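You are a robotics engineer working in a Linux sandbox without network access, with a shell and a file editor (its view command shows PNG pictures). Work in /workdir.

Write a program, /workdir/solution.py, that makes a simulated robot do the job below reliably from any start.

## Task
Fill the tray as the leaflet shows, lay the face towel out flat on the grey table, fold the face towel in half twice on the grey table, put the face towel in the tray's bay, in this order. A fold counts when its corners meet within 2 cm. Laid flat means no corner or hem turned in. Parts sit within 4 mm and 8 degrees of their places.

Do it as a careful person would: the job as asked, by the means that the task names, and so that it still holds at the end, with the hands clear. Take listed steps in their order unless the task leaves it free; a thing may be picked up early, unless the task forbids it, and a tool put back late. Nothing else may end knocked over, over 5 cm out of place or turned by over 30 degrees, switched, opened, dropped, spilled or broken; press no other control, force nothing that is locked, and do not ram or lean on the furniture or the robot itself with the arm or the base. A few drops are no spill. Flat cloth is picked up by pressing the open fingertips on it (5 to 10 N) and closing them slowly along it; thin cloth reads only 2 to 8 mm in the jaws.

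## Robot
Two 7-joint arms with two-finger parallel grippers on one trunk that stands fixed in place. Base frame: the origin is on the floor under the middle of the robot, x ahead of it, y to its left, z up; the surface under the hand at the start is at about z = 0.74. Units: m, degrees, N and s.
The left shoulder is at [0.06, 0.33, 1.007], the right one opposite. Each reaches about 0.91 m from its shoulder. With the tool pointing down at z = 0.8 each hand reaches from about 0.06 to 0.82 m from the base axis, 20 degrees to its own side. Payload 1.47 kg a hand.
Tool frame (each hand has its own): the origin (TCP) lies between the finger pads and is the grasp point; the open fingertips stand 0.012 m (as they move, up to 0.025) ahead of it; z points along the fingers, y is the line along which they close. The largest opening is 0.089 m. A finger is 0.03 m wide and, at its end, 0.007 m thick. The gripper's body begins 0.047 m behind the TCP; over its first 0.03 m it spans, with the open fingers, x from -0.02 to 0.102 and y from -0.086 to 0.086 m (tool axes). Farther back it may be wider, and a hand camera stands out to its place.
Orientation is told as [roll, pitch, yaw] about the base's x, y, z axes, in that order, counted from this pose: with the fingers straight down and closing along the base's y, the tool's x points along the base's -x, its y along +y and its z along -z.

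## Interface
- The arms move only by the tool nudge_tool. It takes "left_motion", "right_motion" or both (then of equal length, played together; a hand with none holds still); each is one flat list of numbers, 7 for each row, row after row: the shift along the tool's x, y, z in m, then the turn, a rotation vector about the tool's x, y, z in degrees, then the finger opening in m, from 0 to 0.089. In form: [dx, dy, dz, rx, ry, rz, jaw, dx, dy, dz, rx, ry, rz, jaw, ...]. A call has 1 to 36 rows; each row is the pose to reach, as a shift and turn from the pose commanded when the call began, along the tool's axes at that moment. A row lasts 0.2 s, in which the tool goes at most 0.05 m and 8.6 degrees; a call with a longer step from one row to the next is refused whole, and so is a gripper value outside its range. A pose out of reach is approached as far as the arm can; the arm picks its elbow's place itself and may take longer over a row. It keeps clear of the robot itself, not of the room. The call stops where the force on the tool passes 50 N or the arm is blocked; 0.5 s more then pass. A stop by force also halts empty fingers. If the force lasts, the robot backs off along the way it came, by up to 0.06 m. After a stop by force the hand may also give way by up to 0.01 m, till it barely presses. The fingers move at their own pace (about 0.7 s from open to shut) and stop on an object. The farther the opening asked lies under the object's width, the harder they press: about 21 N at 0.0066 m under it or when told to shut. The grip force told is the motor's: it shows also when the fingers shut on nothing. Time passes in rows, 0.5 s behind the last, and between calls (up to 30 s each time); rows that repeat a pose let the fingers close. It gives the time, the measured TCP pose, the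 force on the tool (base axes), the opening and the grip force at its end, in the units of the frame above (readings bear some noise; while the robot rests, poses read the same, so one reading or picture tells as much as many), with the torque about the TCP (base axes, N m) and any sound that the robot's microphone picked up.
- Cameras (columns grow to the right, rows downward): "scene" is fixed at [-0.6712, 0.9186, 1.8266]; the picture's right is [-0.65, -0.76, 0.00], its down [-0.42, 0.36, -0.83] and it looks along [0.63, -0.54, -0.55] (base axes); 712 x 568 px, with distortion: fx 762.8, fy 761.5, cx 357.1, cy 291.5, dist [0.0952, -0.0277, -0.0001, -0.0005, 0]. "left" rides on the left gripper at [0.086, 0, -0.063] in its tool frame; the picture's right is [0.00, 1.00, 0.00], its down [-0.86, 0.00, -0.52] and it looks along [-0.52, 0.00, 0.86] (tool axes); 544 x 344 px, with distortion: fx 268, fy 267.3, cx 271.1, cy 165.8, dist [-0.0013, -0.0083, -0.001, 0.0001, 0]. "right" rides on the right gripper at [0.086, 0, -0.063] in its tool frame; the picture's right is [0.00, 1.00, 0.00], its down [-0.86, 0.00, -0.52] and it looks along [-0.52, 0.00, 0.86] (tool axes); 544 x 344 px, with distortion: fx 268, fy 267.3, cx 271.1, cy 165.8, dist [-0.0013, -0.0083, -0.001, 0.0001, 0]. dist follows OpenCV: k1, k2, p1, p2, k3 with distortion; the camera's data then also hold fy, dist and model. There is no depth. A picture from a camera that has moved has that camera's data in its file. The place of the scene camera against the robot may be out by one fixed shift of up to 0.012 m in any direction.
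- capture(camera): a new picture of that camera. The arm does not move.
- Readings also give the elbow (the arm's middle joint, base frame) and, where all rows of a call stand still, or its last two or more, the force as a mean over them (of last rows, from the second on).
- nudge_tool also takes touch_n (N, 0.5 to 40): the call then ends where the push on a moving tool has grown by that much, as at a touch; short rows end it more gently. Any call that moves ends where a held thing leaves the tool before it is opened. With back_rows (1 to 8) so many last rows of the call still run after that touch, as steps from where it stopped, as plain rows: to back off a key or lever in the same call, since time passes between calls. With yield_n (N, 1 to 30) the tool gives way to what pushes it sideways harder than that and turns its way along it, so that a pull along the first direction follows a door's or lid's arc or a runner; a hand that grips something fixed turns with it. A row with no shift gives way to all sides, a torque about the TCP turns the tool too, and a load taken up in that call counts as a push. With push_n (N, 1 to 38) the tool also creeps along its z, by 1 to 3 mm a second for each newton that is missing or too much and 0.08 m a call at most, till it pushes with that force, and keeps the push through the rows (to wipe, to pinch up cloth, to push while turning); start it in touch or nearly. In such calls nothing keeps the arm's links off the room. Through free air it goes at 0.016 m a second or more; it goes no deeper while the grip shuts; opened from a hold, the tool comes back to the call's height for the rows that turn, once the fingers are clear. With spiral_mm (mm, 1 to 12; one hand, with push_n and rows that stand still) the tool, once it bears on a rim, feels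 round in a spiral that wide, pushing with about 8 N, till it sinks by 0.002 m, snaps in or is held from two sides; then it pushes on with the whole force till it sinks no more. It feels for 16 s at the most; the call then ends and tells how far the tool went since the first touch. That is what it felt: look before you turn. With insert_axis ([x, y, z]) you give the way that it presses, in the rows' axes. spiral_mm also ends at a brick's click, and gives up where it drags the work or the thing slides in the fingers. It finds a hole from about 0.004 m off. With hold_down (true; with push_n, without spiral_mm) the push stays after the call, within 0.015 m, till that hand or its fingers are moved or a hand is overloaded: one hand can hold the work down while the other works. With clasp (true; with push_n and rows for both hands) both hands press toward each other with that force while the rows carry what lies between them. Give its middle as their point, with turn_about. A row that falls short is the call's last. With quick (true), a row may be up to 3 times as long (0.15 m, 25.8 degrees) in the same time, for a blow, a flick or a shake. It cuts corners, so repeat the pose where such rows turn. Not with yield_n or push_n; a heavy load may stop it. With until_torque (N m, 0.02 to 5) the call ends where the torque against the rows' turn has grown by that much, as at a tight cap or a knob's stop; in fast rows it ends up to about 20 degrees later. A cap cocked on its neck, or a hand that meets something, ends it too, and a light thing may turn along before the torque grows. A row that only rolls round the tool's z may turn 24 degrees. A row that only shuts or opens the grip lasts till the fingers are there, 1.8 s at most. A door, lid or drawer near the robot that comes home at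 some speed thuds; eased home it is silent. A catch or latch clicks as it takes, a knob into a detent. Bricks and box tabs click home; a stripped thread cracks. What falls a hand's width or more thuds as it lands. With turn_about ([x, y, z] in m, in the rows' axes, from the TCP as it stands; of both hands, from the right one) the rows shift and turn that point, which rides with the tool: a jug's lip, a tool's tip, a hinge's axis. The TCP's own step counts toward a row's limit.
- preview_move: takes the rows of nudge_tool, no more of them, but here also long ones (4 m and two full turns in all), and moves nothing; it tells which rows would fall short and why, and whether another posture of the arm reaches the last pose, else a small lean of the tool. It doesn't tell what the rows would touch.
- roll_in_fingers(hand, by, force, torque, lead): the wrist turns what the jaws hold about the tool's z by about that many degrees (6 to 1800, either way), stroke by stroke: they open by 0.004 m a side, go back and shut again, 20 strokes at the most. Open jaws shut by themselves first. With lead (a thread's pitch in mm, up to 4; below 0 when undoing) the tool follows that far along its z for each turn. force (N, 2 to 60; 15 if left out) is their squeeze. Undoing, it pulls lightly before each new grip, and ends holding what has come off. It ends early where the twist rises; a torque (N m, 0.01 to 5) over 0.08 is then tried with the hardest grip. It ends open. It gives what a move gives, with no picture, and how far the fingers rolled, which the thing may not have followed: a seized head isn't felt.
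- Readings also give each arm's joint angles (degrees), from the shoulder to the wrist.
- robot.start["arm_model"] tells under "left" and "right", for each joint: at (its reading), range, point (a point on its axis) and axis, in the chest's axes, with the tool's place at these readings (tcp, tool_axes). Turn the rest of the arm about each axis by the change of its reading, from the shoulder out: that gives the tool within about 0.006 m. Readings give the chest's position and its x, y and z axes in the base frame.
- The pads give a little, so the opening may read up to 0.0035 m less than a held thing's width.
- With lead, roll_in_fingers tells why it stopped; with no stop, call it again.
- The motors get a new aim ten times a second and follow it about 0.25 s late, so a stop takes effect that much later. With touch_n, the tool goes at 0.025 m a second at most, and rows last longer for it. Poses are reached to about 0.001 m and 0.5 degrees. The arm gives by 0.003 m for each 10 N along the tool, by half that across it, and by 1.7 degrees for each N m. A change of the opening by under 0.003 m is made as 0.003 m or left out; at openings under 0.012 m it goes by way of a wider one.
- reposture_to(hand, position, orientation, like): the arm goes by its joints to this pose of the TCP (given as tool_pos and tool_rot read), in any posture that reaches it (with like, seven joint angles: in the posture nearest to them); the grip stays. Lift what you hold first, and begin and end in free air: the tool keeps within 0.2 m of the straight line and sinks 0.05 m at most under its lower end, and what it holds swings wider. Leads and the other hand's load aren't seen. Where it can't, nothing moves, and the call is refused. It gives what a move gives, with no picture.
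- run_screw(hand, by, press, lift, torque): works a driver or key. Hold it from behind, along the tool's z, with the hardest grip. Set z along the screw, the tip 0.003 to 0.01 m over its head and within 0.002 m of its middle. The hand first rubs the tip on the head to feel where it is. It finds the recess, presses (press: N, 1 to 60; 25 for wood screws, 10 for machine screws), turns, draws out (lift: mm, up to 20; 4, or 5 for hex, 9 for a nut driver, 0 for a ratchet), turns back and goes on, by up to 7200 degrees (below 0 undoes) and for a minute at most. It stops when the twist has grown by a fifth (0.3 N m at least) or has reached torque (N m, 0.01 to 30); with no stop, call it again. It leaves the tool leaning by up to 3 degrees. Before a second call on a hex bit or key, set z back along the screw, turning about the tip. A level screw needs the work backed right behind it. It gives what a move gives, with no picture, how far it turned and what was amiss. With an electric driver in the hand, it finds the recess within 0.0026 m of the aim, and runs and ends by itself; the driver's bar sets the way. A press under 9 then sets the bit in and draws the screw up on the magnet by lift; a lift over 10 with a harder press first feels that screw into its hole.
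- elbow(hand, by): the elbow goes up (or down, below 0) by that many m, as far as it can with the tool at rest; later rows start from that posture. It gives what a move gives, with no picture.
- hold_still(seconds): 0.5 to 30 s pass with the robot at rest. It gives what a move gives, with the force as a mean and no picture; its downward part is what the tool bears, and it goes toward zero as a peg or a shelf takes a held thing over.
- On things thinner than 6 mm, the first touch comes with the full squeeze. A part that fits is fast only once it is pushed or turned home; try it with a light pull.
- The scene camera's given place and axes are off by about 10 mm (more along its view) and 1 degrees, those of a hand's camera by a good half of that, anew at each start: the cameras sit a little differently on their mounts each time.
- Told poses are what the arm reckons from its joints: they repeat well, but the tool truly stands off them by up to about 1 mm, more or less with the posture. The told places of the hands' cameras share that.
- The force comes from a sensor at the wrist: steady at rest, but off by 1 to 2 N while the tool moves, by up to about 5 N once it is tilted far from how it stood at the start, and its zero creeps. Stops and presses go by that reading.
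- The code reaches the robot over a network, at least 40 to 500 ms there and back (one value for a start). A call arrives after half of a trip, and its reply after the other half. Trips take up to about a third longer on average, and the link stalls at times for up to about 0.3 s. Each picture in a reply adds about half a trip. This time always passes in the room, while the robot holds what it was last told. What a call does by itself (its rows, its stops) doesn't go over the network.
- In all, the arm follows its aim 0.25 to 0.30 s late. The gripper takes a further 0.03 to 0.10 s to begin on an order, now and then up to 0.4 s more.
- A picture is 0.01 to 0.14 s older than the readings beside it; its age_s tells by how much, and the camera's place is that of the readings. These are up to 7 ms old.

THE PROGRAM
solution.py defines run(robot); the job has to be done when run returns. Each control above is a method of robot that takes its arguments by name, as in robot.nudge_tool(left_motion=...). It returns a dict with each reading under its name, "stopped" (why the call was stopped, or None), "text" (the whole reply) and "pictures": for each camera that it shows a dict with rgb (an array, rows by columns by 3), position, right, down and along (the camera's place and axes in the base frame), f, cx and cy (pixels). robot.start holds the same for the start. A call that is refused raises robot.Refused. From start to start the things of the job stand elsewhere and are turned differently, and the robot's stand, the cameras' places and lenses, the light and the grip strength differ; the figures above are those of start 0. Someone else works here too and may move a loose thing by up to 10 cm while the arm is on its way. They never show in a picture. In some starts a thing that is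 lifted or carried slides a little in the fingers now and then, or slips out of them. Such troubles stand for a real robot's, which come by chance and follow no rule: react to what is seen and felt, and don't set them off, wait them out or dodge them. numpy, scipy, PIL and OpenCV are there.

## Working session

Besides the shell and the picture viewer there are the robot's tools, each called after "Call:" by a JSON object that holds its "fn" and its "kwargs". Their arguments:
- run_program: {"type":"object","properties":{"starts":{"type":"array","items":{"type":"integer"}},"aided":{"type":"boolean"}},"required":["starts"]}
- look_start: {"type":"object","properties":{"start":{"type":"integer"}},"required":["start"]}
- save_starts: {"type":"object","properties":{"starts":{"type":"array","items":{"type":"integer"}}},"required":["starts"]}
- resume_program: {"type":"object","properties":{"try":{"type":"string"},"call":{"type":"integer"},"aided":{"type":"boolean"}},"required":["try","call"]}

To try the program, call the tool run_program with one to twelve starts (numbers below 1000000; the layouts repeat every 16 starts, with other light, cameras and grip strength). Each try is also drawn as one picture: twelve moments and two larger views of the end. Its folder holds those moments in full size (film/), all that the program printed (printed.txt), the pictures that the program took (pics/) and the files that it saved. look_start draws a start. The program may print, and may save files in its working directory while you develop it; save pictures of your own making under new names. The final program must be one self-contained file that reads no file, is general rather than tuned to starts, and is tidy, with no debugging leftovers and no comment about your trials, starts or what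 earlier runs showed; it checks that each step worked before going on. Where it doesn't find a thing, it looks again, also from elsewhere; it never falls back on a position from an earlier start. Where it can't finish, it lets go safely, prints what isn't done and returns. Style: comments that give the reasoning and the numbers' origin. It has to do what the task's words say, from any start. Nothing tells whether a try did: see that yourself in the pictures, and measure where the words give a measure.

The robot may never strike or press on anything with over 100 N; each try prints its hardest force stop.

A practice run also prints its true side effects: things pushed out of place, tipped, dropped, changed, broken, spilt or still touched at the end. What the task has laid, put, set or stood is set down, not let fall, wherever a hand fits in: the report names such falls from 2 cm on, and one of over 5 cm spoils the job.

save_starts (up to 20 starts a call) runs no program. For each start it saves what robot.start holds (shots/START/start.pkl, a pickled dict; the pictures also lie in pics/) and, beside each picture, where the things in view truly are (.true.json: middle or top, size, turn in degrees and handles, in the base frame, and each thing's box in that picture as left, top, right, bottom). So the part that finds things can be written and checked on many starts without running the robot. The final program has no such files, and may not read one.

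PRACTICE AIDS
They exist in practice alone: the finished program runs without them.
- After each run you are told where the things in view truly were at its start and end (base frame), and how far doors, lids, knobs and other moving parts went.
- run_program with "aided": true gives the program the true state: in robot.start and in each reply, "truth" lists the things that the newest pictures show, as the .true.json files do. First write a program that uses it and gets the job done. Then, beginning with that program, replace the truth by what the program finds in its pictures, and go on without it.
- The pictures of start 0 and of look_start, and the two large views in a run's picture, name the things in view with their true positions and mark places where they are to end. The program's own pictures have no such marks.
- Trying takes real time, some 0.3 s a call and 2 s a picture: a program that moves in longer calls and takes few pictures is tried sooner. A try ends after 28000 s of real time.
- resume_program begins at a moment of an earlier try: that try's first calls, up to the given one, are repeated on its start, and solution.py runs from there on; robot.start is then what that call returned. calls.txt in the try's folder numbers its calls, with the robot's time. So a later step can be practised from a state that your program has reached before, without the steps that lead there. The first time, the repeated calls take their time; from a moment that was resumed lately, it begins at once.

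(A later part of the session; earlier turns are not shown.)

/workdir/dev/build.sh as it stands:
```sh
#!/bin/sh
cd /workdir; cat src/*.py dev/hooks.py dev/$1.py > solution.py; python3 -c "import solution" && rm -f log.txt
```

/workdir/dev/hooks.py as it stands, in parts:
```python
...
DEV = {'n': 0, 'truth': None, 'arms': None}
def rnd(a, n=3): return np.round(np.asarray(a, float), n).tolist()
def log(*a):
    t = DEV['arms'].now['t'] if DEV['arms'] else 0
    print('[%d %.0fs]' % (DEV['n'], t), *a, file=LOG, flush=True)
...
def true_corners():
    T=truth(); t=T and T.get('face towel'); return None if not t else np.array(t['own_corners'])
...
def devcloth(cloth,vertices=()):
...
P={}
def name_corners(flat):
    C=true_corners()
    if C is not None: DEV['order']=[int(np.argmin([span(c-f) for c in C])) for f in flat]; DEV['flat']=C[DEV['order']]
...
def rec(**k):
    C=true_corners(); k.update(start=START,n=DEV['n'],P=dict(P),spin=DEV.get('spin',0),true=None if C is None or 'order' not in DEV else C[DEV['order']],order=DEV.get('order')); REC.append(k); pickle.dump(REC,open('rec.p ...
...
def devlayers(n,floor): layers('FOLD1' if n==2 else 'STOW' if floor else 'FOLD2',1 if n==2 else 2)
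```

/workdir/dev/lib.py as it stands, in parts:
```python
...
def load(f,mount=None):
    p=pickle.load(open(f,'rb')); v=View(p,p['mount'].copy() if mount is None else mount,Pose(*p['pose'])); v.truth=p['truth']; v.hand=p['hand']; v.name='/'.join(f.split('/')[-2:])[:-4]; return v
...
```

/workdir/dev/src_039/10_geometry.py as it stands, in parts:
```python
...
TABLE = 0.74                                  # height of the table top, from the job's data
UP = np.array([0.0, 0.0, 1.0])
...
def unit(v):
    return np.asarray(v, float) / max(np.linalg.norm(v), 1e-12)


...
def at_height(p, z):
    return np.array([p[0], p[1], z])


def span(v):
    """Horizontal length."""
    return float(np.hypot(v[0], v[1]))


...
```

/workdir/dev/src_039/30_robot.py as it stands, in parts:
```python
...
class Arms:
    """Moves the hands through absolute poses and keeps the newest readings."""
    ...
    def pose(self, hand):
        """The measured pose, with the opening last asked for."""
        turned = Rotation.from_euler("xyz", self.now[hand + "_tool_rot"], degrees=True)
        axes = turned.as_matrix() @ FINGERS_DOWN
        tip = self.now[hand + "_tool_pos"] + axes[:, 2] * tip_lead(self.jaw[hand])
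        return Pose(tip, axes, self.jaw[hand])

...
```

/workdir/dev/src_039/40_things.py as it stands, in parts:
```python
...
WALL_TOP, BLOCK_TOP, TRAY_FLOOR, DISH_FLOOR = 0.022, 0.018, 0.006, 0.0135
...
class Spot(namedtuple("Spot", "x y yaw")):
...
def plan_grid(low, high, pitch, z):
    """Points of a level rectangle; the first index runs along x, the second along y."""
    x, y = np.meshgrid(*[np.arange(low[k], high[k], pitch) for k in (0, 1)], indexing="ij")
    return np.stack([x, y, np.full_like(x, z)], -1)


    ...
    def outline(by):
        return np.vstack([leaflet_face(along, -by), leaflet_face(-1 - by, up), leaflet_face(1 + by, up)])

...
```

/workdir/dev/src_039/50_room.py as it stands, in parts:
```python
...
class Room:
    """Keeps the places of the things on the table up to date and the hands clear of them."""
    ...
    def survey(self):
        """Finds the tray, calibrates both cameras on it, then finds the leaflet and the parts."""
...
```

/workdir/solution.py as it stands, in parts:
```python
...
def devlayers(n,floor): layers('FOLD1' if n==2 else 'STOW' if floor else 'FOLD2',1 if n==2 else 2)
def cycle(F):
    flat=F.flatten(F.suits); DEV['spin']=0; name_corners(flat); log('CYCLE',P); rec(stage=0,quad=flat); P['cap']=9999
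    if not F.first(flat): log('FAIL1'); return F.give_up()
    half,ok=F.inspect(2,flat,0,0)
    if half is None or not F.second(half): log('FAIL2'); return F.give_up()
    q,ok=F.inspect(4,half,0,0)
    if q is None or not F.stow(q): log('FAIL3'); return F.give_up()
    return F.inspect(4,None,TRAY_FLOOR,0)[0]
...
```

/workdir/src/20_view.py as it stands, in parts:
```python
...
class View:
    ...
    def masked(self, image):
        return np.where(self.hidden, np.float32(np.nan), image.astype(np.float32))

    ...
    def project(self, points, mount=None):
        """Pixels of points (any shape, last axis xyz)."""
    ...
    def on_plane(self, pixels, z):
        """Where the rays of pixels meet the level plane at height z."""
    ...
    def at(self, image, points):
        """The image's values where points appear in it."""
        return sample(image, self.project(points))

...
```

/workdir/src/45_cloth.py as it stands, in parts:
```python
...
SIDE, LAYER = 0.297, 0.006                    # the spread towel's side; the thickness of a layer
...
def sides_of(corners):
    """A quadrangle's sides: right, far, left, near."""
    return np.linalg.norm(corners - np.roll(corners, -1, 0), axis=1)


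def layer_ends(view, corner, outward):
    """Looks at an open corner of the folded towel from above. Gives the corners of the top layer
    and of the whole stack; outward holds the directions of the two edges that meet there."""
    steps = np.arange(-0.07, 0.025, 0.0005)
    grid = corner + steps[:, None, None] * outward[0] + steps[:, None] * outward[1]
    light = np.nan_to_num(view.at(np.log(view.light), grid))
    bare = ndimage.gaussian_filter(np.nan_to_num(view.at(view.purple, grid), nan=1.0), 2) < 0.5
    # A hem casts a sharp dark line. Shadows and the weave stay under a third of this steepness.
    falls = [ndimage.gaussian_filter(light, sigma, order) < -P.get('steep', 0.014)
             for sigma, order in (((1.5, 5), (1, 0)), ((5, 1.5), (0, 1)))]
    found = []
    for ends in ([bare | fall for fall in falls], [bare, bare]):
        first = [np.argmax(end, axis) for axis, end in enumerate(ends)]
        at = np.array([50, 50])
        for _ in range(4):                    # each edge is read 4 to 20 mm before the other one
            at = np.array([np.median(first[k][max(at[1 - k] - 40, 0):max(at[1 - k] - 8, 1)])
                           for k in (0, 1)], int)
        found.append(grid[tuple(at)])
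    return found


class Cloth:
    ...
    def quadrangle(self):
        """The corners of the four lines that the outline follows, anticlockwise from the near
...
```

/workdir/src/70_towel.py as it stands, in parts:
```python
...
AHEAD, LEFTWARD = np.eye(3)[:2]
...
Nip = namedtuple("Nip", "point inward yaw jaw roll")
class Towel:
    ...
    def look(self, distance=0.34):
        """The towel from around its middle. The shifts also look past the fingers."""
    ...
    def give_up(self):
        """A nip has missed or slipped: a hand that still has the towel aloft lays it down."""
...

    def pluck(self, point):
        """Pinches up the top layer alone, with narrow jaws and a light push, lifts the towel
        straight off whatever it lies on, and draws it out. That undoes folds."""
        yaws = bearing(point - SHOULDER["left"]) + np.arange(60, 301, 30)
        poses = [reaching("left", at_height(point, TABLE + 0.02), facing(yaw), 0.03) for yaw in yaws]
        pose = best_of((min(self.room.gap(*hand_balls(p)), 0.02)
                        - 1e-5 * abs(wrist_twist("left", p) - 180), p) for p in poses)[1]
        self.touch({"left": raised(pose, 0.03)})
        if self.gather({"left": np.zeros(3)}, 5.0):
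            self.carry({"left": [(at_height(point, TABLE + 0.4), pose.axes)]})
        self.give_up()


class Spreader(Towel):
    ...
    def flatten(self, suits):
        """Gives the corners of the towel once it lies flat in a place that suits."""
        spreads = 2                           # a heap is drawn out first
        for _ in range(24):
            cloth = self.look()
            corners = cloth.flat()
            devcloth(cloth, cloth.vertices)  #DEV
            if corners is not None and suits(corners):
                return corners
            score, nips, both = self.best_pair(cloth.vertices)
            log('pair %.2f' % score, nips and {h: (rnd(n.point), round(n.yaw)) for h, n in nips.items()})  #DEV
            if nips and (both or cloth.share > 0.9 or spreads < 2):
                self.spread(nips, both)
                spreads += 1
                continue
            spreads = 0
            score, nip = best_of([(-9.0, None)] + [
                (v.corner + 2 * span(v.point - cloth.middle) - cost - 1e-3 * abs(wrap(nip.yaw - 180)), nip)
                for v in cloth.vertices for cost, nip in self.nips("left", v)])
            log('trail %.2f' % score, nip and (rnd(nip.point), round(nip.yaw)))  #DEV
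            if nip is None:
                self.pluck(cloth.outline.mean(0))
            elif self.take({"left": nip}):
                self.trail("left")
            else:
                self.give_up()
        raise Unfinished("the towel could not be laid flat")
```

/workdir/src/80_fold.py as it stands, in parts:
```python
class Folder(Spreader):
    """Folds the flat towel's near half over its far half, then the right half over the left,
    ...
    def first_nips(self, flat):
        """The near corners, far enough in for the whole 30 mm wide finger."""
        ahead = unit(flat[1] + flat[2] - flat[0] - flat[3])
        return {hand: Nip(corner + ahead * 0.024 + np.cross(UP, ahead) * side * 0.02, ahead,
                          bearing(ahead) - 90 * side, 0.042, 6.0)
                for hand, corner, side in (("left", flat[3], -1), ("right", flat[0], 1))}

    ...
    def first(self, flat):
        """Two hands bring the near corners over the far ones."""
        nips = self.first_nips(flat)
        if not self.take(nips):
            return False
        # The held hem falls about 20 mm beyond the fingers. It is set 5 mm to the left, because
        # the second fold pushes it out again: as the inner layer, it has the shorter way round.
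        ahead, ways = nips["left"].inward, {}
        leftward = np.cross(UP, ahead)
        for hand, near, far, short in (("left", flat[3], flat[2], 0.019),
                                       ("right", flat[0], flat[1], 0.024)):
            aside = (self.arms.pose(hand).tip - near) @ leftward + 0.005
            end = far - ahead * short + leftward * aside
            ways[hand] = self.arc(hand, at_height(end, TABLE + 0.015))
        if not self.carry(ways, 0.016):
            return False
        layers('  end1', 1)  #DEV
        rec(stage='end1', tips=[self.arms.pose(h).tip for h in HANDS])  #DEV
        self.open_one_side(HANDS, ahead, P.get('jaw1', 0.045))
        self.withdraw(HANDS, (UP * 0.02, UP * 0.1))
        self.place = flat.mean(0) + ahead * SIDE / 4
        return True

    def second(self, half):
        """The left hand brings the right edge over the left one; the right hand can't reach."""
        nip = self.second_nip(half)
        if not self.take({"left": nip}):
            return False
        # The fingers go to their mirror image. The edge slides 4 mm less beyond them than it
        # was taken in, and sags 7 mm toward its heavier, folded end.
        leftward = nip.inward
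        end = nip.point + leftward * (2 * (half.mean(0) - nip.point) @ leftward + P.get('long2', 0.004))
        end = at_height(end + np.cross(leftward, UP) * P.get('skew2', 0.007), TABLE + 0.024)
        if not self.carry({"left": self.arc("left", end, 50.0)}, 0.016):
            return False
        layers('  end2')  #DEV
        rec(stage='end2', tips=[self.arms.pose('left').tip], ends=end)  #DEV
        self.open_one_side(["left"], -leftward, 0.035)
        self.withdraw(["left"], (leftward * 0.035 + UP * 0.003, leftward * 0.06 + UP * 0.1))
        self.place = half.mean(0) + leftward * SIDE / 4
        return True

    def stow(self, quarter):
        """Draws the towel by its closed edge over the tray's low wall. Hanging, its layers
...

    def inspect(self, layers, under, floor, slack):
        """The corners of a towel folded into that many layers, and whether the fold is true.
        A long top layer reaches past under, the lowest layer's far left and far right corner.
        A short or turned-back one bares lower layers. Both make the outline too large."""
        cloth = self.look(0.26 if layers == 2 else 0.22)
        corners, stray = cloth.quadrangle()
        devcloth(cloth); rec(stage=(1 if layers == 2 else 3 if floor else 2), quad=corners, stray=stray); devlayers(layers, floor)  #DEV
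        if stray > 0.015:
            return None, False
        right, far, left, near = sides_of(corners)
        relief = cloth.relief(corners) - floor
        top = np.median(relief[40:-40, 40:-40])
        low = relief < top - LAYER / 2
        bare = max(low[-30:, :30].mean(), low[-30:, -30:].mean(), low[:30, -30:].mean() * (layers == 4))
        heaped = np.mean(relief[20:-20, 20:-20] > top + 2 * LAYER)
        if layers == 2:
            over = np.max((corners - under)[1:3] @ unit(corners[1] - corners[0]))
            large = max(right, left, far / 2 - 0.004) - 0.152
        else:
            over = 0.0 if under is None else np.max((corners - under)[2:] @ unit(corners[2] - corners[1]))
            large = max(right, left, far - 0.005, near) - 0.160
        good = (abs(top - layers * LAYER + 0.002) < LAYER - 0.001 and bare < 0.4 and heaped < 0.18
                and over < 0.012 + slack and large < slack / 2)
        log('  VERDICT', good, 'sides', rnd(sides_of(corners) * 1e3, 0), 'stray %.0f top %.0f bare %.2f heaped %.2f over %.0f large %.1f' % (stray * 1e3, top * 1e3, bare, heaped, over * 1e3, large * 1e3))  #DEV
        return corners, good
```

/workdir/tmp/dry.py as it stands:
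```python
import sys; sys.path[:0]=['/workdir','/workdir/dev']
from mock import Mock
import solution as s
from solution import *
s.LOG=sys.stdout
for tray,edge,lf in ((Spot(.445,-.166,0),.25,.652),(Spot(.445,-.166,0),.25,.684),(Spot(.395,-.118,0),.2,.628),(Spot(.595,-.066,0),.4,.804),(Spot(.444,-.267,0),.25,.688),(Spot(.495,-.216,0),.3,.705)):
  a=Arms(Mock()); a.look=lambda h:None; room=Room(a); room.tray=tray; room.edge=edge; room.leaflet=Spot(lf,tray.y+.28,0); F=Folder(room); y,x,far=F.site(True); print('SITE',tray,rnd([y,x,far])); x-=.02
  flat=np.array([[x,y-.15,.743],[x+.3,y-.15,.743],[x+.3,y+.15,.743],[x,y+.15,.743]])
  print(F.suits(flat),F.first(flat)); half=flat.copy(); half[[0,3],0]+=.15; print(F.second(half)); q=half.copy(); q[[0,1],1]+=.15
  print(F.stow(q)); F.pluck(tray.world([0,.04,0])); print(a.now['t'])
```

```bash
cd /workdir; ls runs | tail -30; d=$(ls -d runs/044_start* | head -1); ls $d; cat $d/log.txt | cut -c1-200 | head -80; df -h /workdir | tail -1
```

```text
040_start466
040_start483
040_start497
040_start516
040_start536
040_start554
040_start571
040_start589
041_start497
042_start497
043_start497
044_start608
044_start638
044_start646
044_start671
044_start674
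044_start692
044_start705
044_start725
044_start743
044_start761
044_start780
044_start794
045_start646
046_start646
047_start692
048_start692
049_start692
050_start692
051_start692
calls.txt
film
film.png
joints.txt
log.txt
look01.png
look02.png
look03.png
look04.png
look05.png
look06.png
look07.png
look08.png
look09.png
p002_left.pkl
p003_right.pkl
p005_left.pkl
p006_right.pkl
p009_left.pkl
p011_left.pkl
p013_left.pkl
p016_right.pkl
p018_right.pkl
p020_right.pkl
p022_left.pkl
p024_left.pkl
p026_left.pkl
p036_left.pkl
p038_left.pkl
p040_left.pkl
p054_left.pkl
p056_left.pkl
p058_left.pkl
p072_left.pkl
p074_left.pkl
p076_left.pkl
p086_left.pkl
p088_left.pkl
p090_left.pkl
p104_left.pkl
p106_left.pkl
p108_left.pkl
p122_left.pkl
p124_left.pkl
p126_left.pkl
p140_left.pkl
p142_left.pkl
p144_left.pkl
p158_left.pkl
p160_left.pkl
p162_left.pkl
pics
printed.txt
solution.py
vertices.txt
[13 27s] calibrated left [5.3, -1.7, -6.2, 0.1, 0.1, 0.2] [0.3934, -0.1176, -0.0164] [273, 233, 216]
[20 49s] calibrated right [0.6, 3.3, -10.4, 0.3, -1.0, 0.1] [0.3954, -0.1167, 0.0261] [265, 249, 178]
[20 49s] tray [0.395, -0.117, 0.026] edge 0.1934303870450034 leaflet [0.625, 0.167, 4.0] {'soap dish': [0.272, -0.368, 0.74], 'soap': [0.541, -0.296, 0.74], 'foot soak jar': [0.533, -0.431, 0.74], 'li
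[26 60s]   quad [0.134, 0.194, 0.234, 0.207] stray 0.0350 share 0.390
[26 60s] LOOK 1 share 0.39 ('open', 0.4, 'sides', [0.073, 0.109, 0.258, 0.223])
[26 60s] pair 0.94 {'left': ([0.523, 0.206, 0.748], -87), 'right': ([0.327, 0.173, 0.747], 96)}
[26 60s] trail 1.11 ([0.523, 0.206, 0.748], -267)
[30 75s]   pinch left end 0.0034 w 0.0035 corner2 [1.0, -0.0, 2.0]
[40 96s]   quad [0.224, 0.219, 0.318, 0.311] stray 0.0439 share 0.614
[40 96s] LOOK 2 share 0.61 ('open', 0.63, 'sides', [0.277, 0.16, 0.28, 0.294])
[40 96s] pair 0.54 {'left': ([0.42, 0.421, 0.751], -18), 'right': ([0.38, 0.091, 0.752], 200)}
[45 116s]   pinch left end 0.0033 w 0.0035 corner0 [-1.0, 2.0, 10.0]
[45 116s]   pinch right end 0.0051 w 0.0039 corner2 [2.0, 0.0, 3.0]
[47 127s]   stretched 0.419 [0.1, -1.3, 0.1] [0.1, 1.5, -0.7] [0.0035, 0.0031] corner0 [-0.0, 6.0, 9.0]
[58 151s]   quad [0.193, 0.193, 0.172, 0.469] stray 0.0825 share 0.456
[58 151s] LOOK 3 share 0.46 ('open', 0.47, 'sides', [0.261, 0.262, 0.258, 0.276])
[58 151s] pair 0.53 {'left': ([0.426, 0.37, 0.751], 269), 'right': ([0.288, 0.179, 0.744], 132)}
[63 169s]   pinch left end 0.0051 w 0.0051 corner1 [1.0, -11.0, 2.0]
[63 169s]   pinch right end 0.0066 w 0.0031 corner2 [20.0, -21.0, 1.0]
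[65 177s]   stretched 0.266 [0.1, -2.2, -0.1] [0.0, 2.4, -0.2] [0.0047, 0.0027] corner1 [1.0, -10.0, 5.0]
[76 200s]   quad [0.254, 0.202, 0.303, 0.313] stray 0.0237 share 0.559
[76 200s] LOOK 4 share 0.56 ('open', 0.59, 'sides', [0.296, 0.274, 0.26, 0.285])
[76 200s] pair 0.46 {'left': ([0.286, 0.5, 0.736], -122), 'right': ([0.277, 0.255, 0.748], 145)}
[76 200s] trail 0.64 ([0.286, 0.5, 0.736], -122)
[80 214s]   pinch left end 0.0033 w 0.0043 corner3 [-1.0, 1.0, 2.0]
[90 235s]   quad [0.293, 0.254, 0.284, 0.309] stray 0.0092 share 0.913
[90 235s] LOOK 5 share 0.91 ('open', 0.91, 'sides', [0.291, 0.251, 0.287, 0.289])
[90 235s] pair 0.94 {'left': ([0.395, 0.429, 0.746], -186), 'right': ([0.538, 0.272, 0.75], 239)}
[95 254s]   pinch left end 0.0032 w 0.0039 corner1 [0.0, 1.0, 1.0]
[95 254s]   pinch right end 0.0082 w 0.0035 corner0 [4.0, 3.0, -2.0]
[97 263s]   stretched 0.255 [-0.1, -1.9, -0.2] [0.3, 1.8, -0.4] [0.0039, 0.0027] corner1 [1.0, -0.0, 2.0]
[108 289s]   quad [0.296, 0.3, 0.295, 0.296] stray 0.0125 share 1.001
[108 289s] LOOK 6 share 1.00 ('open', 1.0, 'sides', [0.292, 0.287, 0.294, 0.297])
[108 289s] pair 1.41 {'left': ([0.485, 0.225, 0.75], 219), 'right': ([0.238, 0.247, 0.748], 126)}
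[113 309s]   pinch left end 0.0029 w 0.0039 corner3 [2.0, -0.0, 1.0]
[113 309s]   pinch right end 0.0035 w 0.0039 corner0 [1.0, -3.0, 1.0]
[115 320s]   stretched 0.278 [-0.3, -2.4, -0.2] [0.1, 2.4, -0.5] [0.0035, 0.0035] corner3 [1.0, 4.0, 1.0]
[126 345s]   quad [0.298, 0.299, 0.289, 0.293] stray 0.0170 share 0.992
[126 345s] LOOK 7 share 0.99 ('open', 0.99, 'sides', [0.287, 0.293, 0.298, 0.293])
[126 345s] pair 1.35 {'left': ([0.508, 0.508, 0.745], -43), 'right': ([0.509, 0.254, 0.749], 206)}
[131 364s]   pinch left end 0.0034 w 0.0035 corner2 [-1.0, 2.0, 2.0]
[131 364s]   pinch right end 0.0047 w 0.0039 corner1 [7.0, 3.0, 0.0]
[133 373s]   stretched 0.284 [-0.1, -2.4, -0.1] [-0.1, 2.3, -0.5] [0.0035, 0.0035] corner2 [0.0, 2.0, 2.0]
[144 399s]   quad [0.307, 0.301, 0.268, 0.297] stray 0.0450 share 0.986
[144 399s] LOOK 8 share 0.99 ('open', 1.0, 'sides', [0.297, 0.29, 0.285, 0.294])
[144 399s] pair 1.45 {'left': ([0.542, 0.496, 0.751], -45), 'right': ([0.54, 0.244, 0.748], 205)}
[149 419s]   pinch left end 0.0031 w 0.0039 corner3 [0.0, 2.0, 2.0]
[149 419s]   pinch right end 0.0057 w 0.0035 corner0 [6.0, 2.0, -3.0]
[151 426s]   stretched 0.263 [-0.3, -2.3, -0.5] [0.0, 2.3, -0.3] [0.0039, 0.002] corner3 [1.0, 2.0, 1.0]
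[162 452s]   quad [0.298, 0.301, 0.283, 0.296] stray 0.0288 share 0.987
[162 452s] LOOK 9 share 0.99 ('open', 1.0, 'sides', [0.283, 0.291, 0.296, 0.294])
[162 452s] pair 1.84 {'left': ([0.538, 0.477, 0.747], -48), 'right': ([0.515, 0.223, 0.749], 219)}
[163 458s] UNWIND left [-146.5, -37.5, 115.7, 103.4, 37.6, 69.9, 88.1]
[165 466s]   unwound left [-17.8, -19.1, -0.3, 120.5, -0.2, 78.8, 0.4]
[170 483s]   pinch left end 0.0034 w 0.0035 corner2 [0.0, 0.0, 2.0]
[170 483s]   pinch right end 0.0034 w 0.0031 corner1 [5.0, 3.0, 2.0]
[172 491s]   stretched 0.279 [-0.1, -2.2, -0.4] [-0.1, 2.4, -0.4] [0.0031, 0.0031] corner2 [-0.0, -0.0, 2.0]
[177 506s] UNFINISHED time cap
/dev/vda        252G  5.1G   77G   7% /
```

```bash
cd /workdir; python3 tmp/t8.py 044 040 | cut -c1-230; grep -h "VERDICT\|FOLD\|STOW" runs/044_start*/log.txt | cut -c1-150 | head -90
```

```text
  6 044 638 w  7.6 nip-fr (-63  28) nr-fr (  5   7) | held L4 ( 45 -16  31) L3 ( 67  24  -1) landed L4 ( 61  23) L3 ( 69  24) | L1 moved (  1  -2) tip-L1 (-61 -19) | L4 ( -1   6) L3 (  7   7) L2 (  2   7)
-22 044 646 w  8.4 nip-fr (-65  27) nr-fr (  4   9) | held L4 ( 54   4  15) L3 ( 64  19   7) landed L4 ( 59   8) L3 ( 67  21) | L1 moved (  0   0) tip-L1 (-56 -29) | L4 (  3 -22) L3 ( 12  -9) L2 ( 11  -2)
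-11 044 671 w  6.5 nip-fr (-51  28) nr-fr ( 13  12) | held L4 ( 42   1  24) L3 ( 59  26  -5) landed L4 ( 59  11) L3 ( 59  27) | L1 moved (  1   0) tip-L1 (-63 -22) | L4 ( -5 -11) L3 ( -5   5) L2 (  6   0)
-83 044 674 w  7.2 nip-fr (-61  29) nr-fr ( -4   6) | held L4 (-10 -62  10) L3 ( 63  -5  24) landed L4 ( -3 -66) L3 ( 66  22) | L1 moved (  4  -2) tip-L1 (-62 -19) | L4 (-69 -83) L3 (  0   5) L2 (  1   3)
 -7 044 692 w 10.0 nip-fr (-48  31) nr-fr ( 20  13) | held L4 ( 48   7   4) L3 ( 55  23  -5) landed L4 ( 47  11) L3 ( 57  24) | L1 moved (  3  -1) tip-L1 (-54 -19) | L4 (-10  -7) L3 (  0   6) L2 ( 12   4)
-18 044 692 w  6.0 nip-fr (-59  25) nr-fr (  5  10) | held L4 ( 44  -5  16) L3 ( 62  21   4) landed L4 ( 50   2) L3 ( 63  23) | L1 moved (  2  -1) tip-L1 (-60 -21) | L4 (-12 -18) L3 (  1   3) L2 (  9  -1)
 -8 044 705 w  6.5 nip-fr (-54  28) nr-fr ( 13  11) | held L4 ( 44   8  14) L3 ( 41  27  -3) landed L4 ( 46  15) L3 ( 43  28) | L1 moved ( -3   5) tip-L1 (-58 -17) | L4 ( -9  -8) L3 (-13   5) L2 (  3   5)
 -8 044 725 w 10.8 nip-fr (-69  26) nr-fr ( -1   3) | held L4 ( 59  17   6) L3 ( 63  29  -4) landed L4 ( 66  16) L3 ( 64  29) | L1 moved (  1  -1) tip-L1 (-61 -25) | L4 (  4  -8) L3 (  1   5) L2 (  7   0)
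-25 044 743 w  8.1 nip-fr (-62  26) nr-fr (  0   8) | held L4 ( 61   5   7) L3 ( 66  18  -5) landed L4 ( 66   5) L3 ( 68  18) | L1 moved (  3   2) tip-L1 (-61 -28) | L4 (  2 -25) L3 (  4 -12) L2 (  4  -6)
 -6 044 743 w  8.4 nip-fr (-62  25) nr-fr (  7   6) | held L4 ( 45 -17  29) L3 ( 68  24   0) landed L4 ( 62  17) L3 ( 69  25) | L1 moved (  1   1) tip-L1 (-61 -22) | L4 (  0  -6) L3 (  7   2) L2 (  2   3)
-11 044 761 w  7.9 nip-fr (-61  25) nr-fr (  9  10) | held L4 ( 48 -16  27) L3 ( 65  25 -10) landed L4 ( 62  20) L3 ( 69  27) | L1 moved (  3   2) tip-L1 (-48 -28) | L4 ( 11 -11) L3 ( 19  -4) L2 ( 14   0)
 -7 044 780 w  7.1 nip-fr (-64  27) nr-fr (  9   6) | held L4 ( 53   9  15) L3 ( 65  23   1) landed L4 ( 63  14) L3 ( 68  23) | L1 moved (  2   0) tip-L1 (-59 -21) | L4 (  2  -7) L3 (  7   2) L2 (  8   1)
 -7 044 780 w 11.1 nip-fr (-65  28) nr-fr (  4  17) | held L4 ( 50 -21  30) L3 ( 67  21  -7) landed L4 ( 63  16) L3 ( 68  22) | L1 moved (  2   1) tip-L1 (-62 -21) | L4 ( -1  -7) L3 (  4  -1) L2 (  7   1)
 -6 044 794 w 10.8 nip-fr (-63  30) nr-fr (  7  14) | held L4 ( 59  14  13) L3 ( 69  28  -8) landed L4 ( 66  18) L3 ( 72  27) | L1 moved (  3   1) tip-L1 (-66 -23) | L4 ( -4  -6) L3 (  3   2) L2 ( -4   5)
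 13 040 400 w 11.2 nip-fr (-51  27) nr-fr (  5   9) | held L4 ( 48  -5  21) L3 ( 57  22  14) landed L4 ( 53  26) L3 ( 60  29) | L1 moved (  1   0) tip-L1 (-62 -13) | L4 (-10  13) L3 ( -3  16) L2 (  2   4)
 13 040 466 w 10.7 nip-fr (-70  27) nr-fr (  1   3) | held L4 ( 58  23   4) L3 ( 67  33  -2) landed L4 ( 67  24) L3 ( 69  31) | L1 moved ( -1  -1) tip-L1 (-76 -12) | L4 ( -8  13) L3 ( -6  20) L2 ( -1   2)
  5 040 483 w  7.2 nip-fr (-24  29) nr-fr ( 21  10) | held L4 ( 21  -1   4) L3 ( 45  22   3) landed L4 ( 25  15) L3 ( 45  23) | L1 moved (  0   0) tip-L1 (-37 -10) | L4 (-12   5) L3 (  8  13) L2 (  9   4)
  5 040 516 w  7.2 nip-fr (-65  28) nr-fr (  8   7) | held L4 ( 58  11   9) L3 ( 64  22  -3) landed L4 ( 60  13) L3 ( 64  22) | L1 moved (  2  -1) tip-L1 (-75 -10) | L4 (-17   5) L3 (-13  13) L2 ( -2   4)
 17 040 536 w 10.5 nip-fr (-42  29) nr-fr ( -2   8) | held L4 ( 40 -10   8) L3 ( 35  27   9) landed L4 ( 44  25) L3 ( 39  28) | L1 moved (  2  -1) tip-L1 (-46 -10) | L4 ( -4  17) L3 ( -9  20) L2 ( -1   4)
  5 040 571 w 10.8 nip-fr (-67  26) nr-fr (  5   8) | held L4 ( 54   2  24) L3 ( 67  22  -6) landed L4 ( 61  12) L3 ( 70  21) | L1 moved (  1  -3) tip-L1 (-73 -10) | L4 (-13   5) L3 ( -4  14) L2 ( -2   5)
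 10 040 589 w  7.9 nip-fr (-36  28) nr-fr (  9   6) | held L4 ( 29 -13   7) L3 ( 43  24   5) landed L4 ( 39  22) L3 ( 45  26) | L1 moved ( -1   0) tip-L1 (-42 -11) | L4 ( -2  10) L3 (  3  15) L2 (  7   2)
[94 244s] FOLD1 R [5, 7, 8] L [0, 6, 11]
[94 244s]   VERDICT True sides [151.0, 306.0, 145.0, 310.0] stray 5 top 10 bare 0.01 heaped 0.00 over 3 large -0.5
[107 269s] FOLD2 L2 [2, 7, 6] L3 [7, 7, 13] L4 [-1, 6, 22] max 9
[107 269s]   VERDICT True sides [154.0, 156.0, 154.0, 156.0] stray 5 top 21 bare 0.24 heaped 0.00 over 2 large -3.8
[121 303s] STOW L2 [-2, 5, 5] L3 [3, 8, 13] L4 [-1, 5, 24] max 8
[121 303s]   VERDICT True sides [149.0, 155.0, 157.0, 152.0] stray 2 top 21 bare 0.27 heaped 0.03 over 0 large -2.9
[171 473s] FOLD1 R [5, 9, 8] L [10, -4, 1]
[171 473s]   VERDICT False sides [149.0, 298.0, 149.0, 307.0] stray 7 top 11 bare 0.00 heaped 0.00 over 18 large -2.6
[184 504s] FOLD2 L2 [11, -3, 2] L3 [11, -10, 18] L4 [1, -22, 25] max 22
[184 504s]   VERDICT True sides [157.0, 156.0, 155.0, 148.0] stray 6 top 21 bare 0.03 heaped 0.00 over 1 large -3.2
[198 538s] STOW L2 [11, 1, 3] L3 [16, -9, 15] L4 [13, -21, 25] max 24
[198 538s]   VERDICT False sides [154.0, 158.0, 162.0, 153.0] stray 8 top 21 bare 0.25 heaped 0.01 over 0 large 1.8
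[100 271s] FOLD1 R [13, 12, 14] L [4, -1, 13]
[100 271s]   VERDICT False sides [152.0, 303.0, 146.0, 314.0] stray 5 top 10 bare 0.01 heaped 0.00 over 12 large 0.0
[113 300s] FOLD2 L2 [6, 0, 5] L3 [-5, 5, 12] L4 [-5, -11, 20] max 15
[113 300s]   VERDICT True sides [153.0, 162.0, 149.0, 149.0] stray 7 top 21 bare 0.28 heaped 0.05 over 3 large -3.2
[127 336s] STOW L2 [5, 0, 6] L3 [-4, 1, 13] L4 [-5, -14, 21] max 17
[127 336s]   VERDICT True sides [153.0, 158.0, 155.0, 150.0] stray 5 top 21 bare 0.23 heaped 0.05 over 0 large -5.1
[96 262s] FOLD1 R [-4, 6, 8] L [0, 3, 10]
[96 262s]   VERDICT True sides [146.0, 305.0, 150.0, 308.0] stray 8 top 11 bare 0.06 heaped 0.02 over 5 large -2.0
[109 290s] FOLD2 L2 [1, 3, 6] L3 [0, 5, 22] L4 [-69, -83, 29] max 111
[109 290s]   VERDICT True sides [151.0, 159.0, 150.0, 152.0] stray 4 top 23 bare 0.26 heaped 0.10 over 6 large -6.3
[126 333s] STOW L2 [0, 3, 6] L3 [1, 9, 13] L4 [-6, 4, 21] max 9
[126 333s]   VERDICT True sides [153.0, 158.0, 151.0, 152.0] stray 3 top 21 bare 0.25 heaped 0.02 over 0 large -7.3
[72 202s] FOLD1 R [19, 15, -2] L [10, 5, 13]
[72 202s]   VERDICT False sides [154.0, 302.0, 149.0, 313.0] stray 9 top 11 bare 0.03 heaped 0.00 over 23 large 2.3
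[85 232s] FOLD2 L2 [12, 5, 10] L3 [0, 6, 13] L4 [-9, -8, 19] max 24
[85 232s]   VERDICT True sides [151.0, 160.0, 153.0, 155.0] stray 9 top 21 bare 0.29 heaped 0.04 over 2 large -4.7
[99 272s] STOW L2 [10, 4, 9] L3 [3, 1, 14] L4 [-9, -13, 18] max 25
[99 272s]   VERDICT False sides [145.0, 156.0, 162.0, 152.0] stray 8 top 21 bare 0.43 heaped 0.03 over 0 large 2.3
[149 418s] FOLD1 R [5, 10, 14] L [7, -1, 13]
[149 418s]   VERDICT True sides [149.0, 299.0, 146.0, 317.0] stray 4 top 11 bare 0.01 heaped 0.00 over 6 large -3.0
[162 447s] FOLD2 L2 [9, -1, 4] L3 [1, 3, 15] L4 [-12, -18, 22] max 27
[162 447s]   VERDICT True sides [153.0, 162.0, 150.0, 151.0] stray 7 top 21 bare 0.30 heaped 0.08 over 4 large -3.0
[176 487s] STOW L2 [5, 0, 5] L3 [-2, 4, 14] L4 [-11, -10, 22] max 18
[176 487s]   VERDICT True sides [147.0, 159.0, 157.0, 144.0] stray 6 top 21 bare 0.31 heaped 0.05 over 0 large -3.0
[84 203s] FOLD1 R [13, 11, -1] L [4, 4, 8]
[84 203s]   VERDICT False sides [149.0, 301.0, 148.0, 317.0] stray 6 top 11 bare 0.05 heaped 0.01 over 19 large -2.5
[97 231s] FOLD2 L2 [3, 5, 7] L3 [-13, 5, 13] L4 [-9, -8, 24] max 17
[97 231s]   VERDICT False sides [154.0, 158.0, 151.0, 152.0] stray 5 top 24 bare 0.59 heaped 0.09 over 7 large -6.0
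[111 264s] STOW L2 [6, -1, 6] L3 [5, -4, 17] L4 [-1, -18, 20] max 18
[111 264s]   VERDICT False sides [154.0, 156.0, 158.0, 154.0] stray 5 top 22 bare 0.46 heaped 0.07 over 0 large -2.5
[72 193s] FOLD1 R [-1, 3, 9] L [1, -3, 19]
[72 193s]   VERDICT True sides [149.0, 302.0, 147.0, 310.0] stray 5 top 10 bare 0.01 heaped 0.00 over 2 large -3.0
[85 223s] FOLD2 L2 [7, 0, 9] L3 [1, 5, 12] L4 [4, -8, 20] max 13
[85 223s]   VERDICT True sides [154.0, 161.0, 152.0, 150.0] stray 5 top 22 bare 0.06 heaped 0.02 over 2 large -4.1
[99 262s] STOW L2 [6, 1, 6] L3 [5, 1, 12] L4 [7, -10, 21] max 12
[99 262s]   VERDICT False sides [154.0, 158.0, 161.0, 152.0] stray 7 top 21 bare 0.23 heaped 0.02 over 0 large 1.3
[81 208s] FOLD1 R [0, 8, 18] L [4, -5, 12]
[81 208s]   VERDICT True sides [147.0, 295.0, 150.0, 311.0] stray 5 top 10 bare 0.08 heaped 0.00 over 6 large -2.0
[94 239s] FOLD2 L2 [4, -6, 4] L3 [4, -12, 11] L4 [3, -25, 21] max 25
[94 239s]   VERDICT True sides [158.0, 160.0, 157.0, 151.0] stray 7 top 22 bare 0.36 heaped 0.02 over 3 large -2.3
[108 273s] STOW L2 [2, -1, 5] L3 [7, -11, 10] L4 [7, -19, 20] max 20
[108 273s]   VERDICT False sides [154.0, 155.0, 162.0, 149.0] stray 9 top 21 bare 0.56 heaped 0.06 over 0 large 1.6
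[175 452s] FOLD1 R [7, 6, 11] L [0, 2, 13]
[175 452s]   VERDICT True sides [150.0, 302.0, 149.0, 311.0] stray 4 top 11 bare 0.02 heaped 0.00 over 4 large -2.2
[188 483s] FOLD2 L2 [2, 3, 9] L3 [7, 2, 16] L4 [0, -6, 23] max 10
[188 483s]   VERDICT True sides [151.0, 159.0, 157.0, 151.0] stray 4 top 21 bare 0.21 heaped 0.01 over 1 large -2.7
[202 516s] STOW L2 [1, 3, 7] L3 [6, 3, 15] L4 [2, -5, 22] max 8
[202 516s]   VERDICT False sides [147.0, 155.0, 161.0, 152.0] stray 6 top 21 bare 0.14 heaped 0.00 over 0 large 0.9
[161 397s] FOLD1 R [10, 9, 13] L [14, -3, 0]
[161 397s]   VERDICT False sides [146.0, 293.0, 150.0, 313.0] stray 5 top 11 bare 0.05 heaped 0.01 over 21 large -1.8
[174 427s] FOLD2 L2 [14, -2, 0] L3 [18, -6, 4] L4 [10, -12, 19] max 18
[174 427s]   VERDICT True sides [153.0, 154.0, 156.0, 154.0] stray 8 top 21 bare 0.33 heaped 0.05 over 7 large -4.4
[188 461s] STOW L2 [15, 1, 0] L3 [19, 0, 4] L4 [13, -9, 18] max 19
[188 461s]   VERDICT False sides [149.0, 157.0, 162.0, 152.0] stray 7 top 21 bare 0.32 heaped 0.05 over 0 large 1.6
[72 172s] FOLD1 R [9, 6, 7] L [6, 1, 14]
[72 172s]   VERDICT False sides [149.0, 304.0, 148.0, 310.0] stray 4 top 9 bare 0.00 heaped 0.00 over 22 large -3.0
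[85 197s] FOLD2 L2 [8, 1, 10] L3 [7, 2, 16] L4 [2, -7, 22] max 10
[85 197s]   VERDICT True sides [152.0, 157.0, 150.0, 152.0] stray 3 top 22 bare 0.21 heaped 0.00 over -1 large -7.9
[99 235s] STOW L2 [4, 4, 10] L3 [7, 3, 16] L4 [3, -2, 22] max 7
[99 235s]   VERDICT True sides [145.0, 155.0, 157.0, 148.0] stray 4 top 22 bare 0.15 heaped 0.00 over 0 large -3.2
[207 525s] FOLD1 R [5, 17, 18] L [6, 1, 5]
[207 525s]   VERDICT True sides [146.0, 297.0, 147.0, 315.0] stray 7 top 10 bare 0.01 heaped 0.00 over -4 large -5.0
[220 550s] FOLD2 L2 [7, 1, 4] L3 [4, -1, 10] L4 [-1, -7, 24] max 11
[220 550s]   VERDICT True sides [148.0, 157.0, 154.0, 152.0] stray 7 top 21 bare 0.29 heaped 0.04 over 6 large -5.5
[234 585s] STOW L2 [5, 1, 4] L3 [9, 2, 9] L4 [3, -5, 19] max 9
[234 585s]   VERDICT True sides [152.0, 158.0, 158.0, 152.0] stray 4 top 21 bare 0.22 heaped 0.04 over 0 large -1.9
[90 228s] FOLD1 R [8, 14, 19] L [-4, 6, 3]
[90 228s]   VERDICT True sides [147.0, 301.0, 149.0, 313.0] stray 8 top 11 bare 0.00 heaped 0.00 over -4 large -2.9
[103 252s] FOLD2 L2 [-4, 5, 3] L3 [3, 2, 5] L4 [-4, -6, 20] max 11
[103 252s]   VERDICT True sides [149.0, 162.0, 155.0, 152.0] stray 6 top 21 bare 0.29 heaped 0.03 over 6 large -2.7
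[117 286s] STOW L2 [-5, 4, 4] L3 [6, 5, 5] L4 [3, -2, 20] max 11
[117 286s]   VERDICT False sides [153.0, 161.0, 160.0, 154.0] stray 8 top 22 bare 0.52 heaped 0.03 over 0 large 0.3
```

```bash
cd /workdir; cat > tmp/t9.py <<'E'
import sys,glob,pickle,re,numpy as np,ast
for run in sys.argv[1:]:
  for d in sorted(glob.glob('/workdir/runs/%s_start*'%run)):
    try: R=pickle.load(open(d+'/rec.pkl','rb'))
    except Exception: continue
    for i,r in enumerate(R):
        if r['stage']==1 and i+2<len(R) and R[i+1]['stage']=='end2' and R[i+2]['stage']==2:
            e,h=R[i+1],R[i+2]; q=r['quad']; T0=r['true']; le=q[2]-q[1]; le/=np.linalg.norm(le); ah=np.cross(le,[0,0,1]); M=np.array([ah,le,[0,0,1]]).T
            mm=lambda v:np.round(v@M*1e3).astype(int); s2=lambda v:'(%3d %3d)'%tuple(mm(v)[:2]); F=h['true']; t=e['tips'][0]
            print(d[-3:],'half2-L1',s2(q[2]-T0[2]),'half1-fr',s2(q[1]-T0[1]),'tip-end',s2(t-e['ends']),'tip-half2',s2(t-q[2]),'L4',s2(F[1]-F[2]),'L3',s2(F[0]-F[2]),'L2',s2(F[3]-F[2]))
E
python3 tmp/t9.py 044
```

```text
638 half2-L1 (  4  13) half1-fr (  6  -1) tip-end ( -2   0) tip-half2 (-65 -32) L4 ( -1   6) L3 (  7   7) L2 (  2   7)
646 half2-L1 (  9  -1) half1-fr (  3   0) tip-end ( -2   1) tip-half2 (-65 -29) L4 (  3 -22) L3 ( 12  -9) L2 ( 11  -2)
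671 half2-L1 (  2   7) half1-fr ( 17   1) tip-end ( -3   1) tip-half2 (-65 -29) L4 ( -5 -11) L3 ( -5   5) L2 (  6   0)
674 half2-L1 (  3  11) half1-fr (  8   2) tip-end ( -1   3) tip-half2 (-64 -29) L4 (-69 -83) L3 (  0   5) L2 (  1   3)
692 half2-L1 ( 12   6) half1-fr ( 21   2) tip-end ( -3   2) tip-half2 (-66 -25) L4 (-10  -7) L3 (  0   6) L2 ( 12   4)
692 half2-L1 (  6   5) half1-fr ( 10   1) tip-end ( -3   2) tip-half2 (-66 -26) L4 (-12 -18) L3 (  1   3) L2 (  9  -1)
705 half2-L1 (  6   9) half1-fr ( 14   2) tip-end ( -1   1) tip-half2 (-64 -26) L4 ( -9  -8) L3 (-13   5) L2 (  3   5)
725 half2-L1 (  3   7) half1-fr ( -1   0) tip-end ( -2   1) tip-half2 (-64 -32) L4 (  4  -8) L3 (  1   5) L2 (  7   0)
743 half2-L1 (  4  -3) half1-fr (  7   0) tip-end ( -2   2) tip-half2 (-65 -25) L4 (  2 -25) L3 (  4 -12) L2 (  4  -6)
743 half2-L1 (  3   8) half1-fr (  7  -1) tip-end ( -1   2) tip-half2 (-64 -30) L4 (  0  -6) L3 (  7   2) L2 (  2   3)
761 half2-L1 ( 17  -1) half1-fr (  7   3) tip-end ( -2   2) tip-half2 (-65 -27) L4 ( 11 -11) L3 ( 19  -4) L2 ( 14   0)
780 half2-L1 (  6  10) half1-fr (  5  -2) tip-end ( -2   1) tip-half2 (-65 -31) L4 (  2  -7) L3 (  7   2) L2 (  8   1)
780 half2-L1 (  2   3) half1-fr (  4   2) tip-end ( -1   1) tip-half2 (-64 -25) L4 ( -1  -7) L3 (  4  -1) L2 (  7   1)
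794 half2-L1 ( -3   6) half1-fr (  6   3) tip-end ( -1   0) tip-half2 (-64 -29) L4 ( -4  -6) L3 (  3   2) L2 ( -4   5)
```

```bash
cd /workdir; cp -r src dev/src_051; python3 - <<'E'
import re
p='src/80_fold.py'; s=open(p).read()
s=s.replace('''        """The near corners, far enough in for the whole 30 mm wide finger."""
        ahead = unit(flat[1] + flat[2] - flat[0] - flat[3])
        return {hand: Nip(corner + ahead * 0.024 + np.cross(UP, ahead) * side * 0.02, ahead,''','''        """The near corners, far enough along the hem for the whole 30 mm wide finger. Over
        20 mm in from the hem, the jaws would pinch up a ridge, and the fold would come out long."""
        ahead = unit(flat[1] + flat[2] - flat[0] - flat[3])
        return {hand: Nip(corner + ahead * 0.015 + np.cross(UP, ahead) * side * 0.02, ahead,''')
s=s.replace('("right", flat[0], flat[1], 0.024)','("right", flat[0], flat[1], 0.027)')
s=s.replace("P.get('jaw1', 0.045)","0.04")
s=s.replace('''        # The fingers go to their mirror image. The edge slides 4 mm less beyond them than it
        # was taken in, and sags 7 mm toward its heavier, folded end.
        leftward = nip.inward
        end = nip.point + leftward * (2 * (half.mean(0) - nip.point) @ leftward + P.get('long2', 0.004))
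''','''        # The held edge falls about 22 mm beyond the fingers, and 7 mm toward its heavier,
        # folded end.
        leftward = nip.inward
        end = nip.point + leftward * ((np.mean(self.met[2], 0) - nip.point) @ leftward - P.get('short2', 0.023))
''')
i=s.index('    def inspect(')
s=s[:i]+'''    def inspect(self, layers, floor):
        """The corners of the towel folded into that many layers, and by how much its own
        corners miss each other: the span of all that are known at one corner of the stack."""
        cloth = self.look(0.26 if layers == 2 else 0.22)
        corners, stray = cloth.quadrangle()
        devcloth(cloth); rec(stage=(1 if layers == 2 else 3 if floor else 2), quad=corners, stray=stray); devlayers(layers, floor)  #DEV
        if stray > 0.015:
            return None, 1.0
        relief = cloth.relief(corners) - floor
        top = np.median(relief[40:-40, 40:-40])
        heaped = np.mean(relief[20:-20, 20:-20] > top + 2 * LAYER)
        misses = []
        for k in (1, 2) if layers == 2 else (2,):
            outward = np.array([unit(corners[k] - corners[k + way]) for way in (1, -1)])
            corner = at_height(corners[k], TABLE + floor + top)
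            view = self.room.view("left", corner - 0.015 * outward.sum(0) - 0.01 * AHEAD, 0.18)
            self.met[k] += layer_ends(view, corner, outward)
            misses.append(span(np.ptp(self.met[k] @ outward.T, axis=0)))
            devcorner(view, corner, outward, self.met[k], layers, floor, k, misses[-1])  #DEV
        log('  VERDICT', 'sides', rnd(sides_of(corners) * 1e3, 0), 'stray %.0f top %.0f heaped %.2f' % (stray * 1e3, top * 1e3, heaped), rnd(np.array(misses) * 1e3, 0))  #DEV
        return corners, max(misses)
'''
open(p,'w').write(s)

p='src/45_cloth.py'; s=open(p).read()
s=s.replace("light = np.nan_to_num(view.at(np.log(view.light), grid))","light = view.at(view.masked(np.log(view.light)), grid)")
s=s.replace("-P.get('steep', 0.014)","-0.014")
open(p,'w').write(s)

p='dev/hooks.py'; s=open(p).read()
i=s.index('def cycle(F)')
s=s[:i]+'''def devcorner(v,c,out,met,n,floor,k,miss):
    DEV['cn']=DEV.get('cn',0)+1; C=true_corners()
    g=plan_grid(c[:2]-[.07,.05],c[:2]+[.03,.05],.0005,c[2])[::-1,::-1]
    im=np.nan_to_num(v.at(v.masked(v.rgb.mean(2)),g)); m=np.median(im[100:,60:140]); im=np.clip((im/m-.55)*330,0,255).astype(np.uint8); im=cv2.cvtColor(im,cv2.COLOR_GRAY2BGR)
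    px=lambda p:(int((g[0,0,1]-p[1])/.0005),int((g[0,0,0]-p[0])/.0005)); txt=''
    if C is not None and 'order' in DEV:
        T=C[DEV['order']]; TP=v.on_plane(v.project(T),c[2]); ks=(2,3,0,1) if n==4 else (2,3) if k==2 else (1,0)
        for j,col in zip(ks,((255,0,0),(0,255,0),(0,255,255),(0,0,255))): cv2.circle(im,px(TP[j]),2,col,-1)
        S=T[list(ks)]; txt='true %.0f top err %s stack err %s'%(1e3*max(span(p-q) for p in S for q in S),rnd(out@(met[-2]-S[-1])*1e3,0),rnd(((met[-1]-S)@out.T).min(0)*1e3,0))
    cv2.circle(im,px(met[-2]),5,(0,0,255),1); cv2.circle(im,px(met[-1]),5,(255,255,0),1)
    for p in met[:-2]: cv2.drawMarker(im,px(p),(255,0,255),cv2.MARKER_CROSS,6)
    cv2.putText(im,'%d %s %.0f'%(START,'F1' if n==2 else 'bay' if floor else 'F2',miss*1e3),(2,195),0,.45,(255,0,255),1); cv2.imwrite('corner%02d.png'%DEV['cn'],im)
    log('  CORNER','F1' if n==2 else 'bay' if floor else 'F2',k,'miss %.0f'%(miss*1e3),txt)
    rec(stage='corner',layers=n,floor=floor,k=k,met=list(met),out=out,corner=c)
def cycle(F):
    flat=F.flatten(F.suits); DEV['spin']=0; name_corners(flat); log('CYCLE',P); rec(stage=0,quad=flat); P['cap']=9999
    F.met={1:[flat[1]],2:[flat[2]]}
    if not F.first(flat): log('FAIL1'); return F.give_up()
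    half,ok=F.inspect(2,0)
    if half is None or not F.second(half): log('FAIL2'); return F.give_up()
    q,ok=F.inspect(4,0)
    if P.get('nostow'): return q
    if q is None or not F.stow(q): log('FAIL3'); return F.give_up()
    F.met={2:[]}
    return F.inspect(4,TRAY_FLOOR)[0]
'''
open(p,'w').write(s)

p='src/70_towel.py'; s=open(p).read()
s=s.replace('''    def pluck(self, point):
        """Pinches up the top layer alone, with narrow jaws and a light push, lifts the towel
        straight off whatever it lies on, and draws it out. That undoes folds."""''','''    def pluck(self, point, lift):
        """Pinches up the top layer alone, with narrow jaws and a light push, lifts it that far
        straight up, and draws the towel out. That undoes folds."""''')
s=s.replace("at_height(point, TABLE + 0.4), pose.axes)]})","at_height(point, TABLE + lift), pose.axes)]})")
s=s.replace("self.pluck(cloth.outline.mean(0))","self.pluck(cloth.outline.mean(0), 0.4)")
open(p,'w').write(s)
E
cat > dev/h1.py <<'E'
def run(robot):
    a=Arms(robot); DEV['truth']=robot.start.get('truth'); room=Room(a); room.survey(); F=Folder(room); k=START//16
    P.update(ex=[.04,.055][k%2])
    try:
        while a.now['t']<400:
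            P['cap']=520; P['nostow']=a.now['t']<130 and START%2; q=cycle(F)
            if q is not None and a.now['t']<400: F.pluck(q[2]+unit(q[0]-q[2])*.045,.08); P.update(ex=.095-P['ex'])
    except Unfinished as e: log('UNFINISHED',e)
CAP=1
E
sh dev/build.sh h1; sed -i 's/F.pluck(tray.world(\[0,.04,0\]))/F.pluck(tray.world([0,.04,0]),.08)/; s/print(F.suits(flat),F.first(flat))/F.met={2:[flat[2]]}; print(F.suits(flat),F.first(flat))/' tmp/dry.py; cd tmp; python3 dry.py | cut -c1-150 | tail -30
```

```text
SITE Spot(x=0.445, y=-0.166, yaw=0) [0.327, 0.31, 0.657]
[0 0s]   suits? 0.0 True [0.1, -0.0]
[5 12s]   pinch left end -0.0087 w 0.0080 
[5 12s]   pinch right end -0.0087 w 0.0080 
True True
[12 33s]   pinch left end -0.0108 w 0.0080 
True
[19 54s]   pinch left end -0.0125 w 0.0080 
TrueTraceback (most recent call last):
  File "<stdin>", line 51, in <module>
ValueError: substring not found
Traceback (most recent call last):
  File "/workdir/tmp/dry.py", line 10, in <module>
    print(F.stow(q)); F.pluck(tray.world([0,.04,0]),.08); print(a.now['t'])
                      ~~~~~~~^^^^^^^^^^^^^^^^^^^^^^^^^^^
TypeError: Towel.pluck() takes 2 positional arguments but 3 were given
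```

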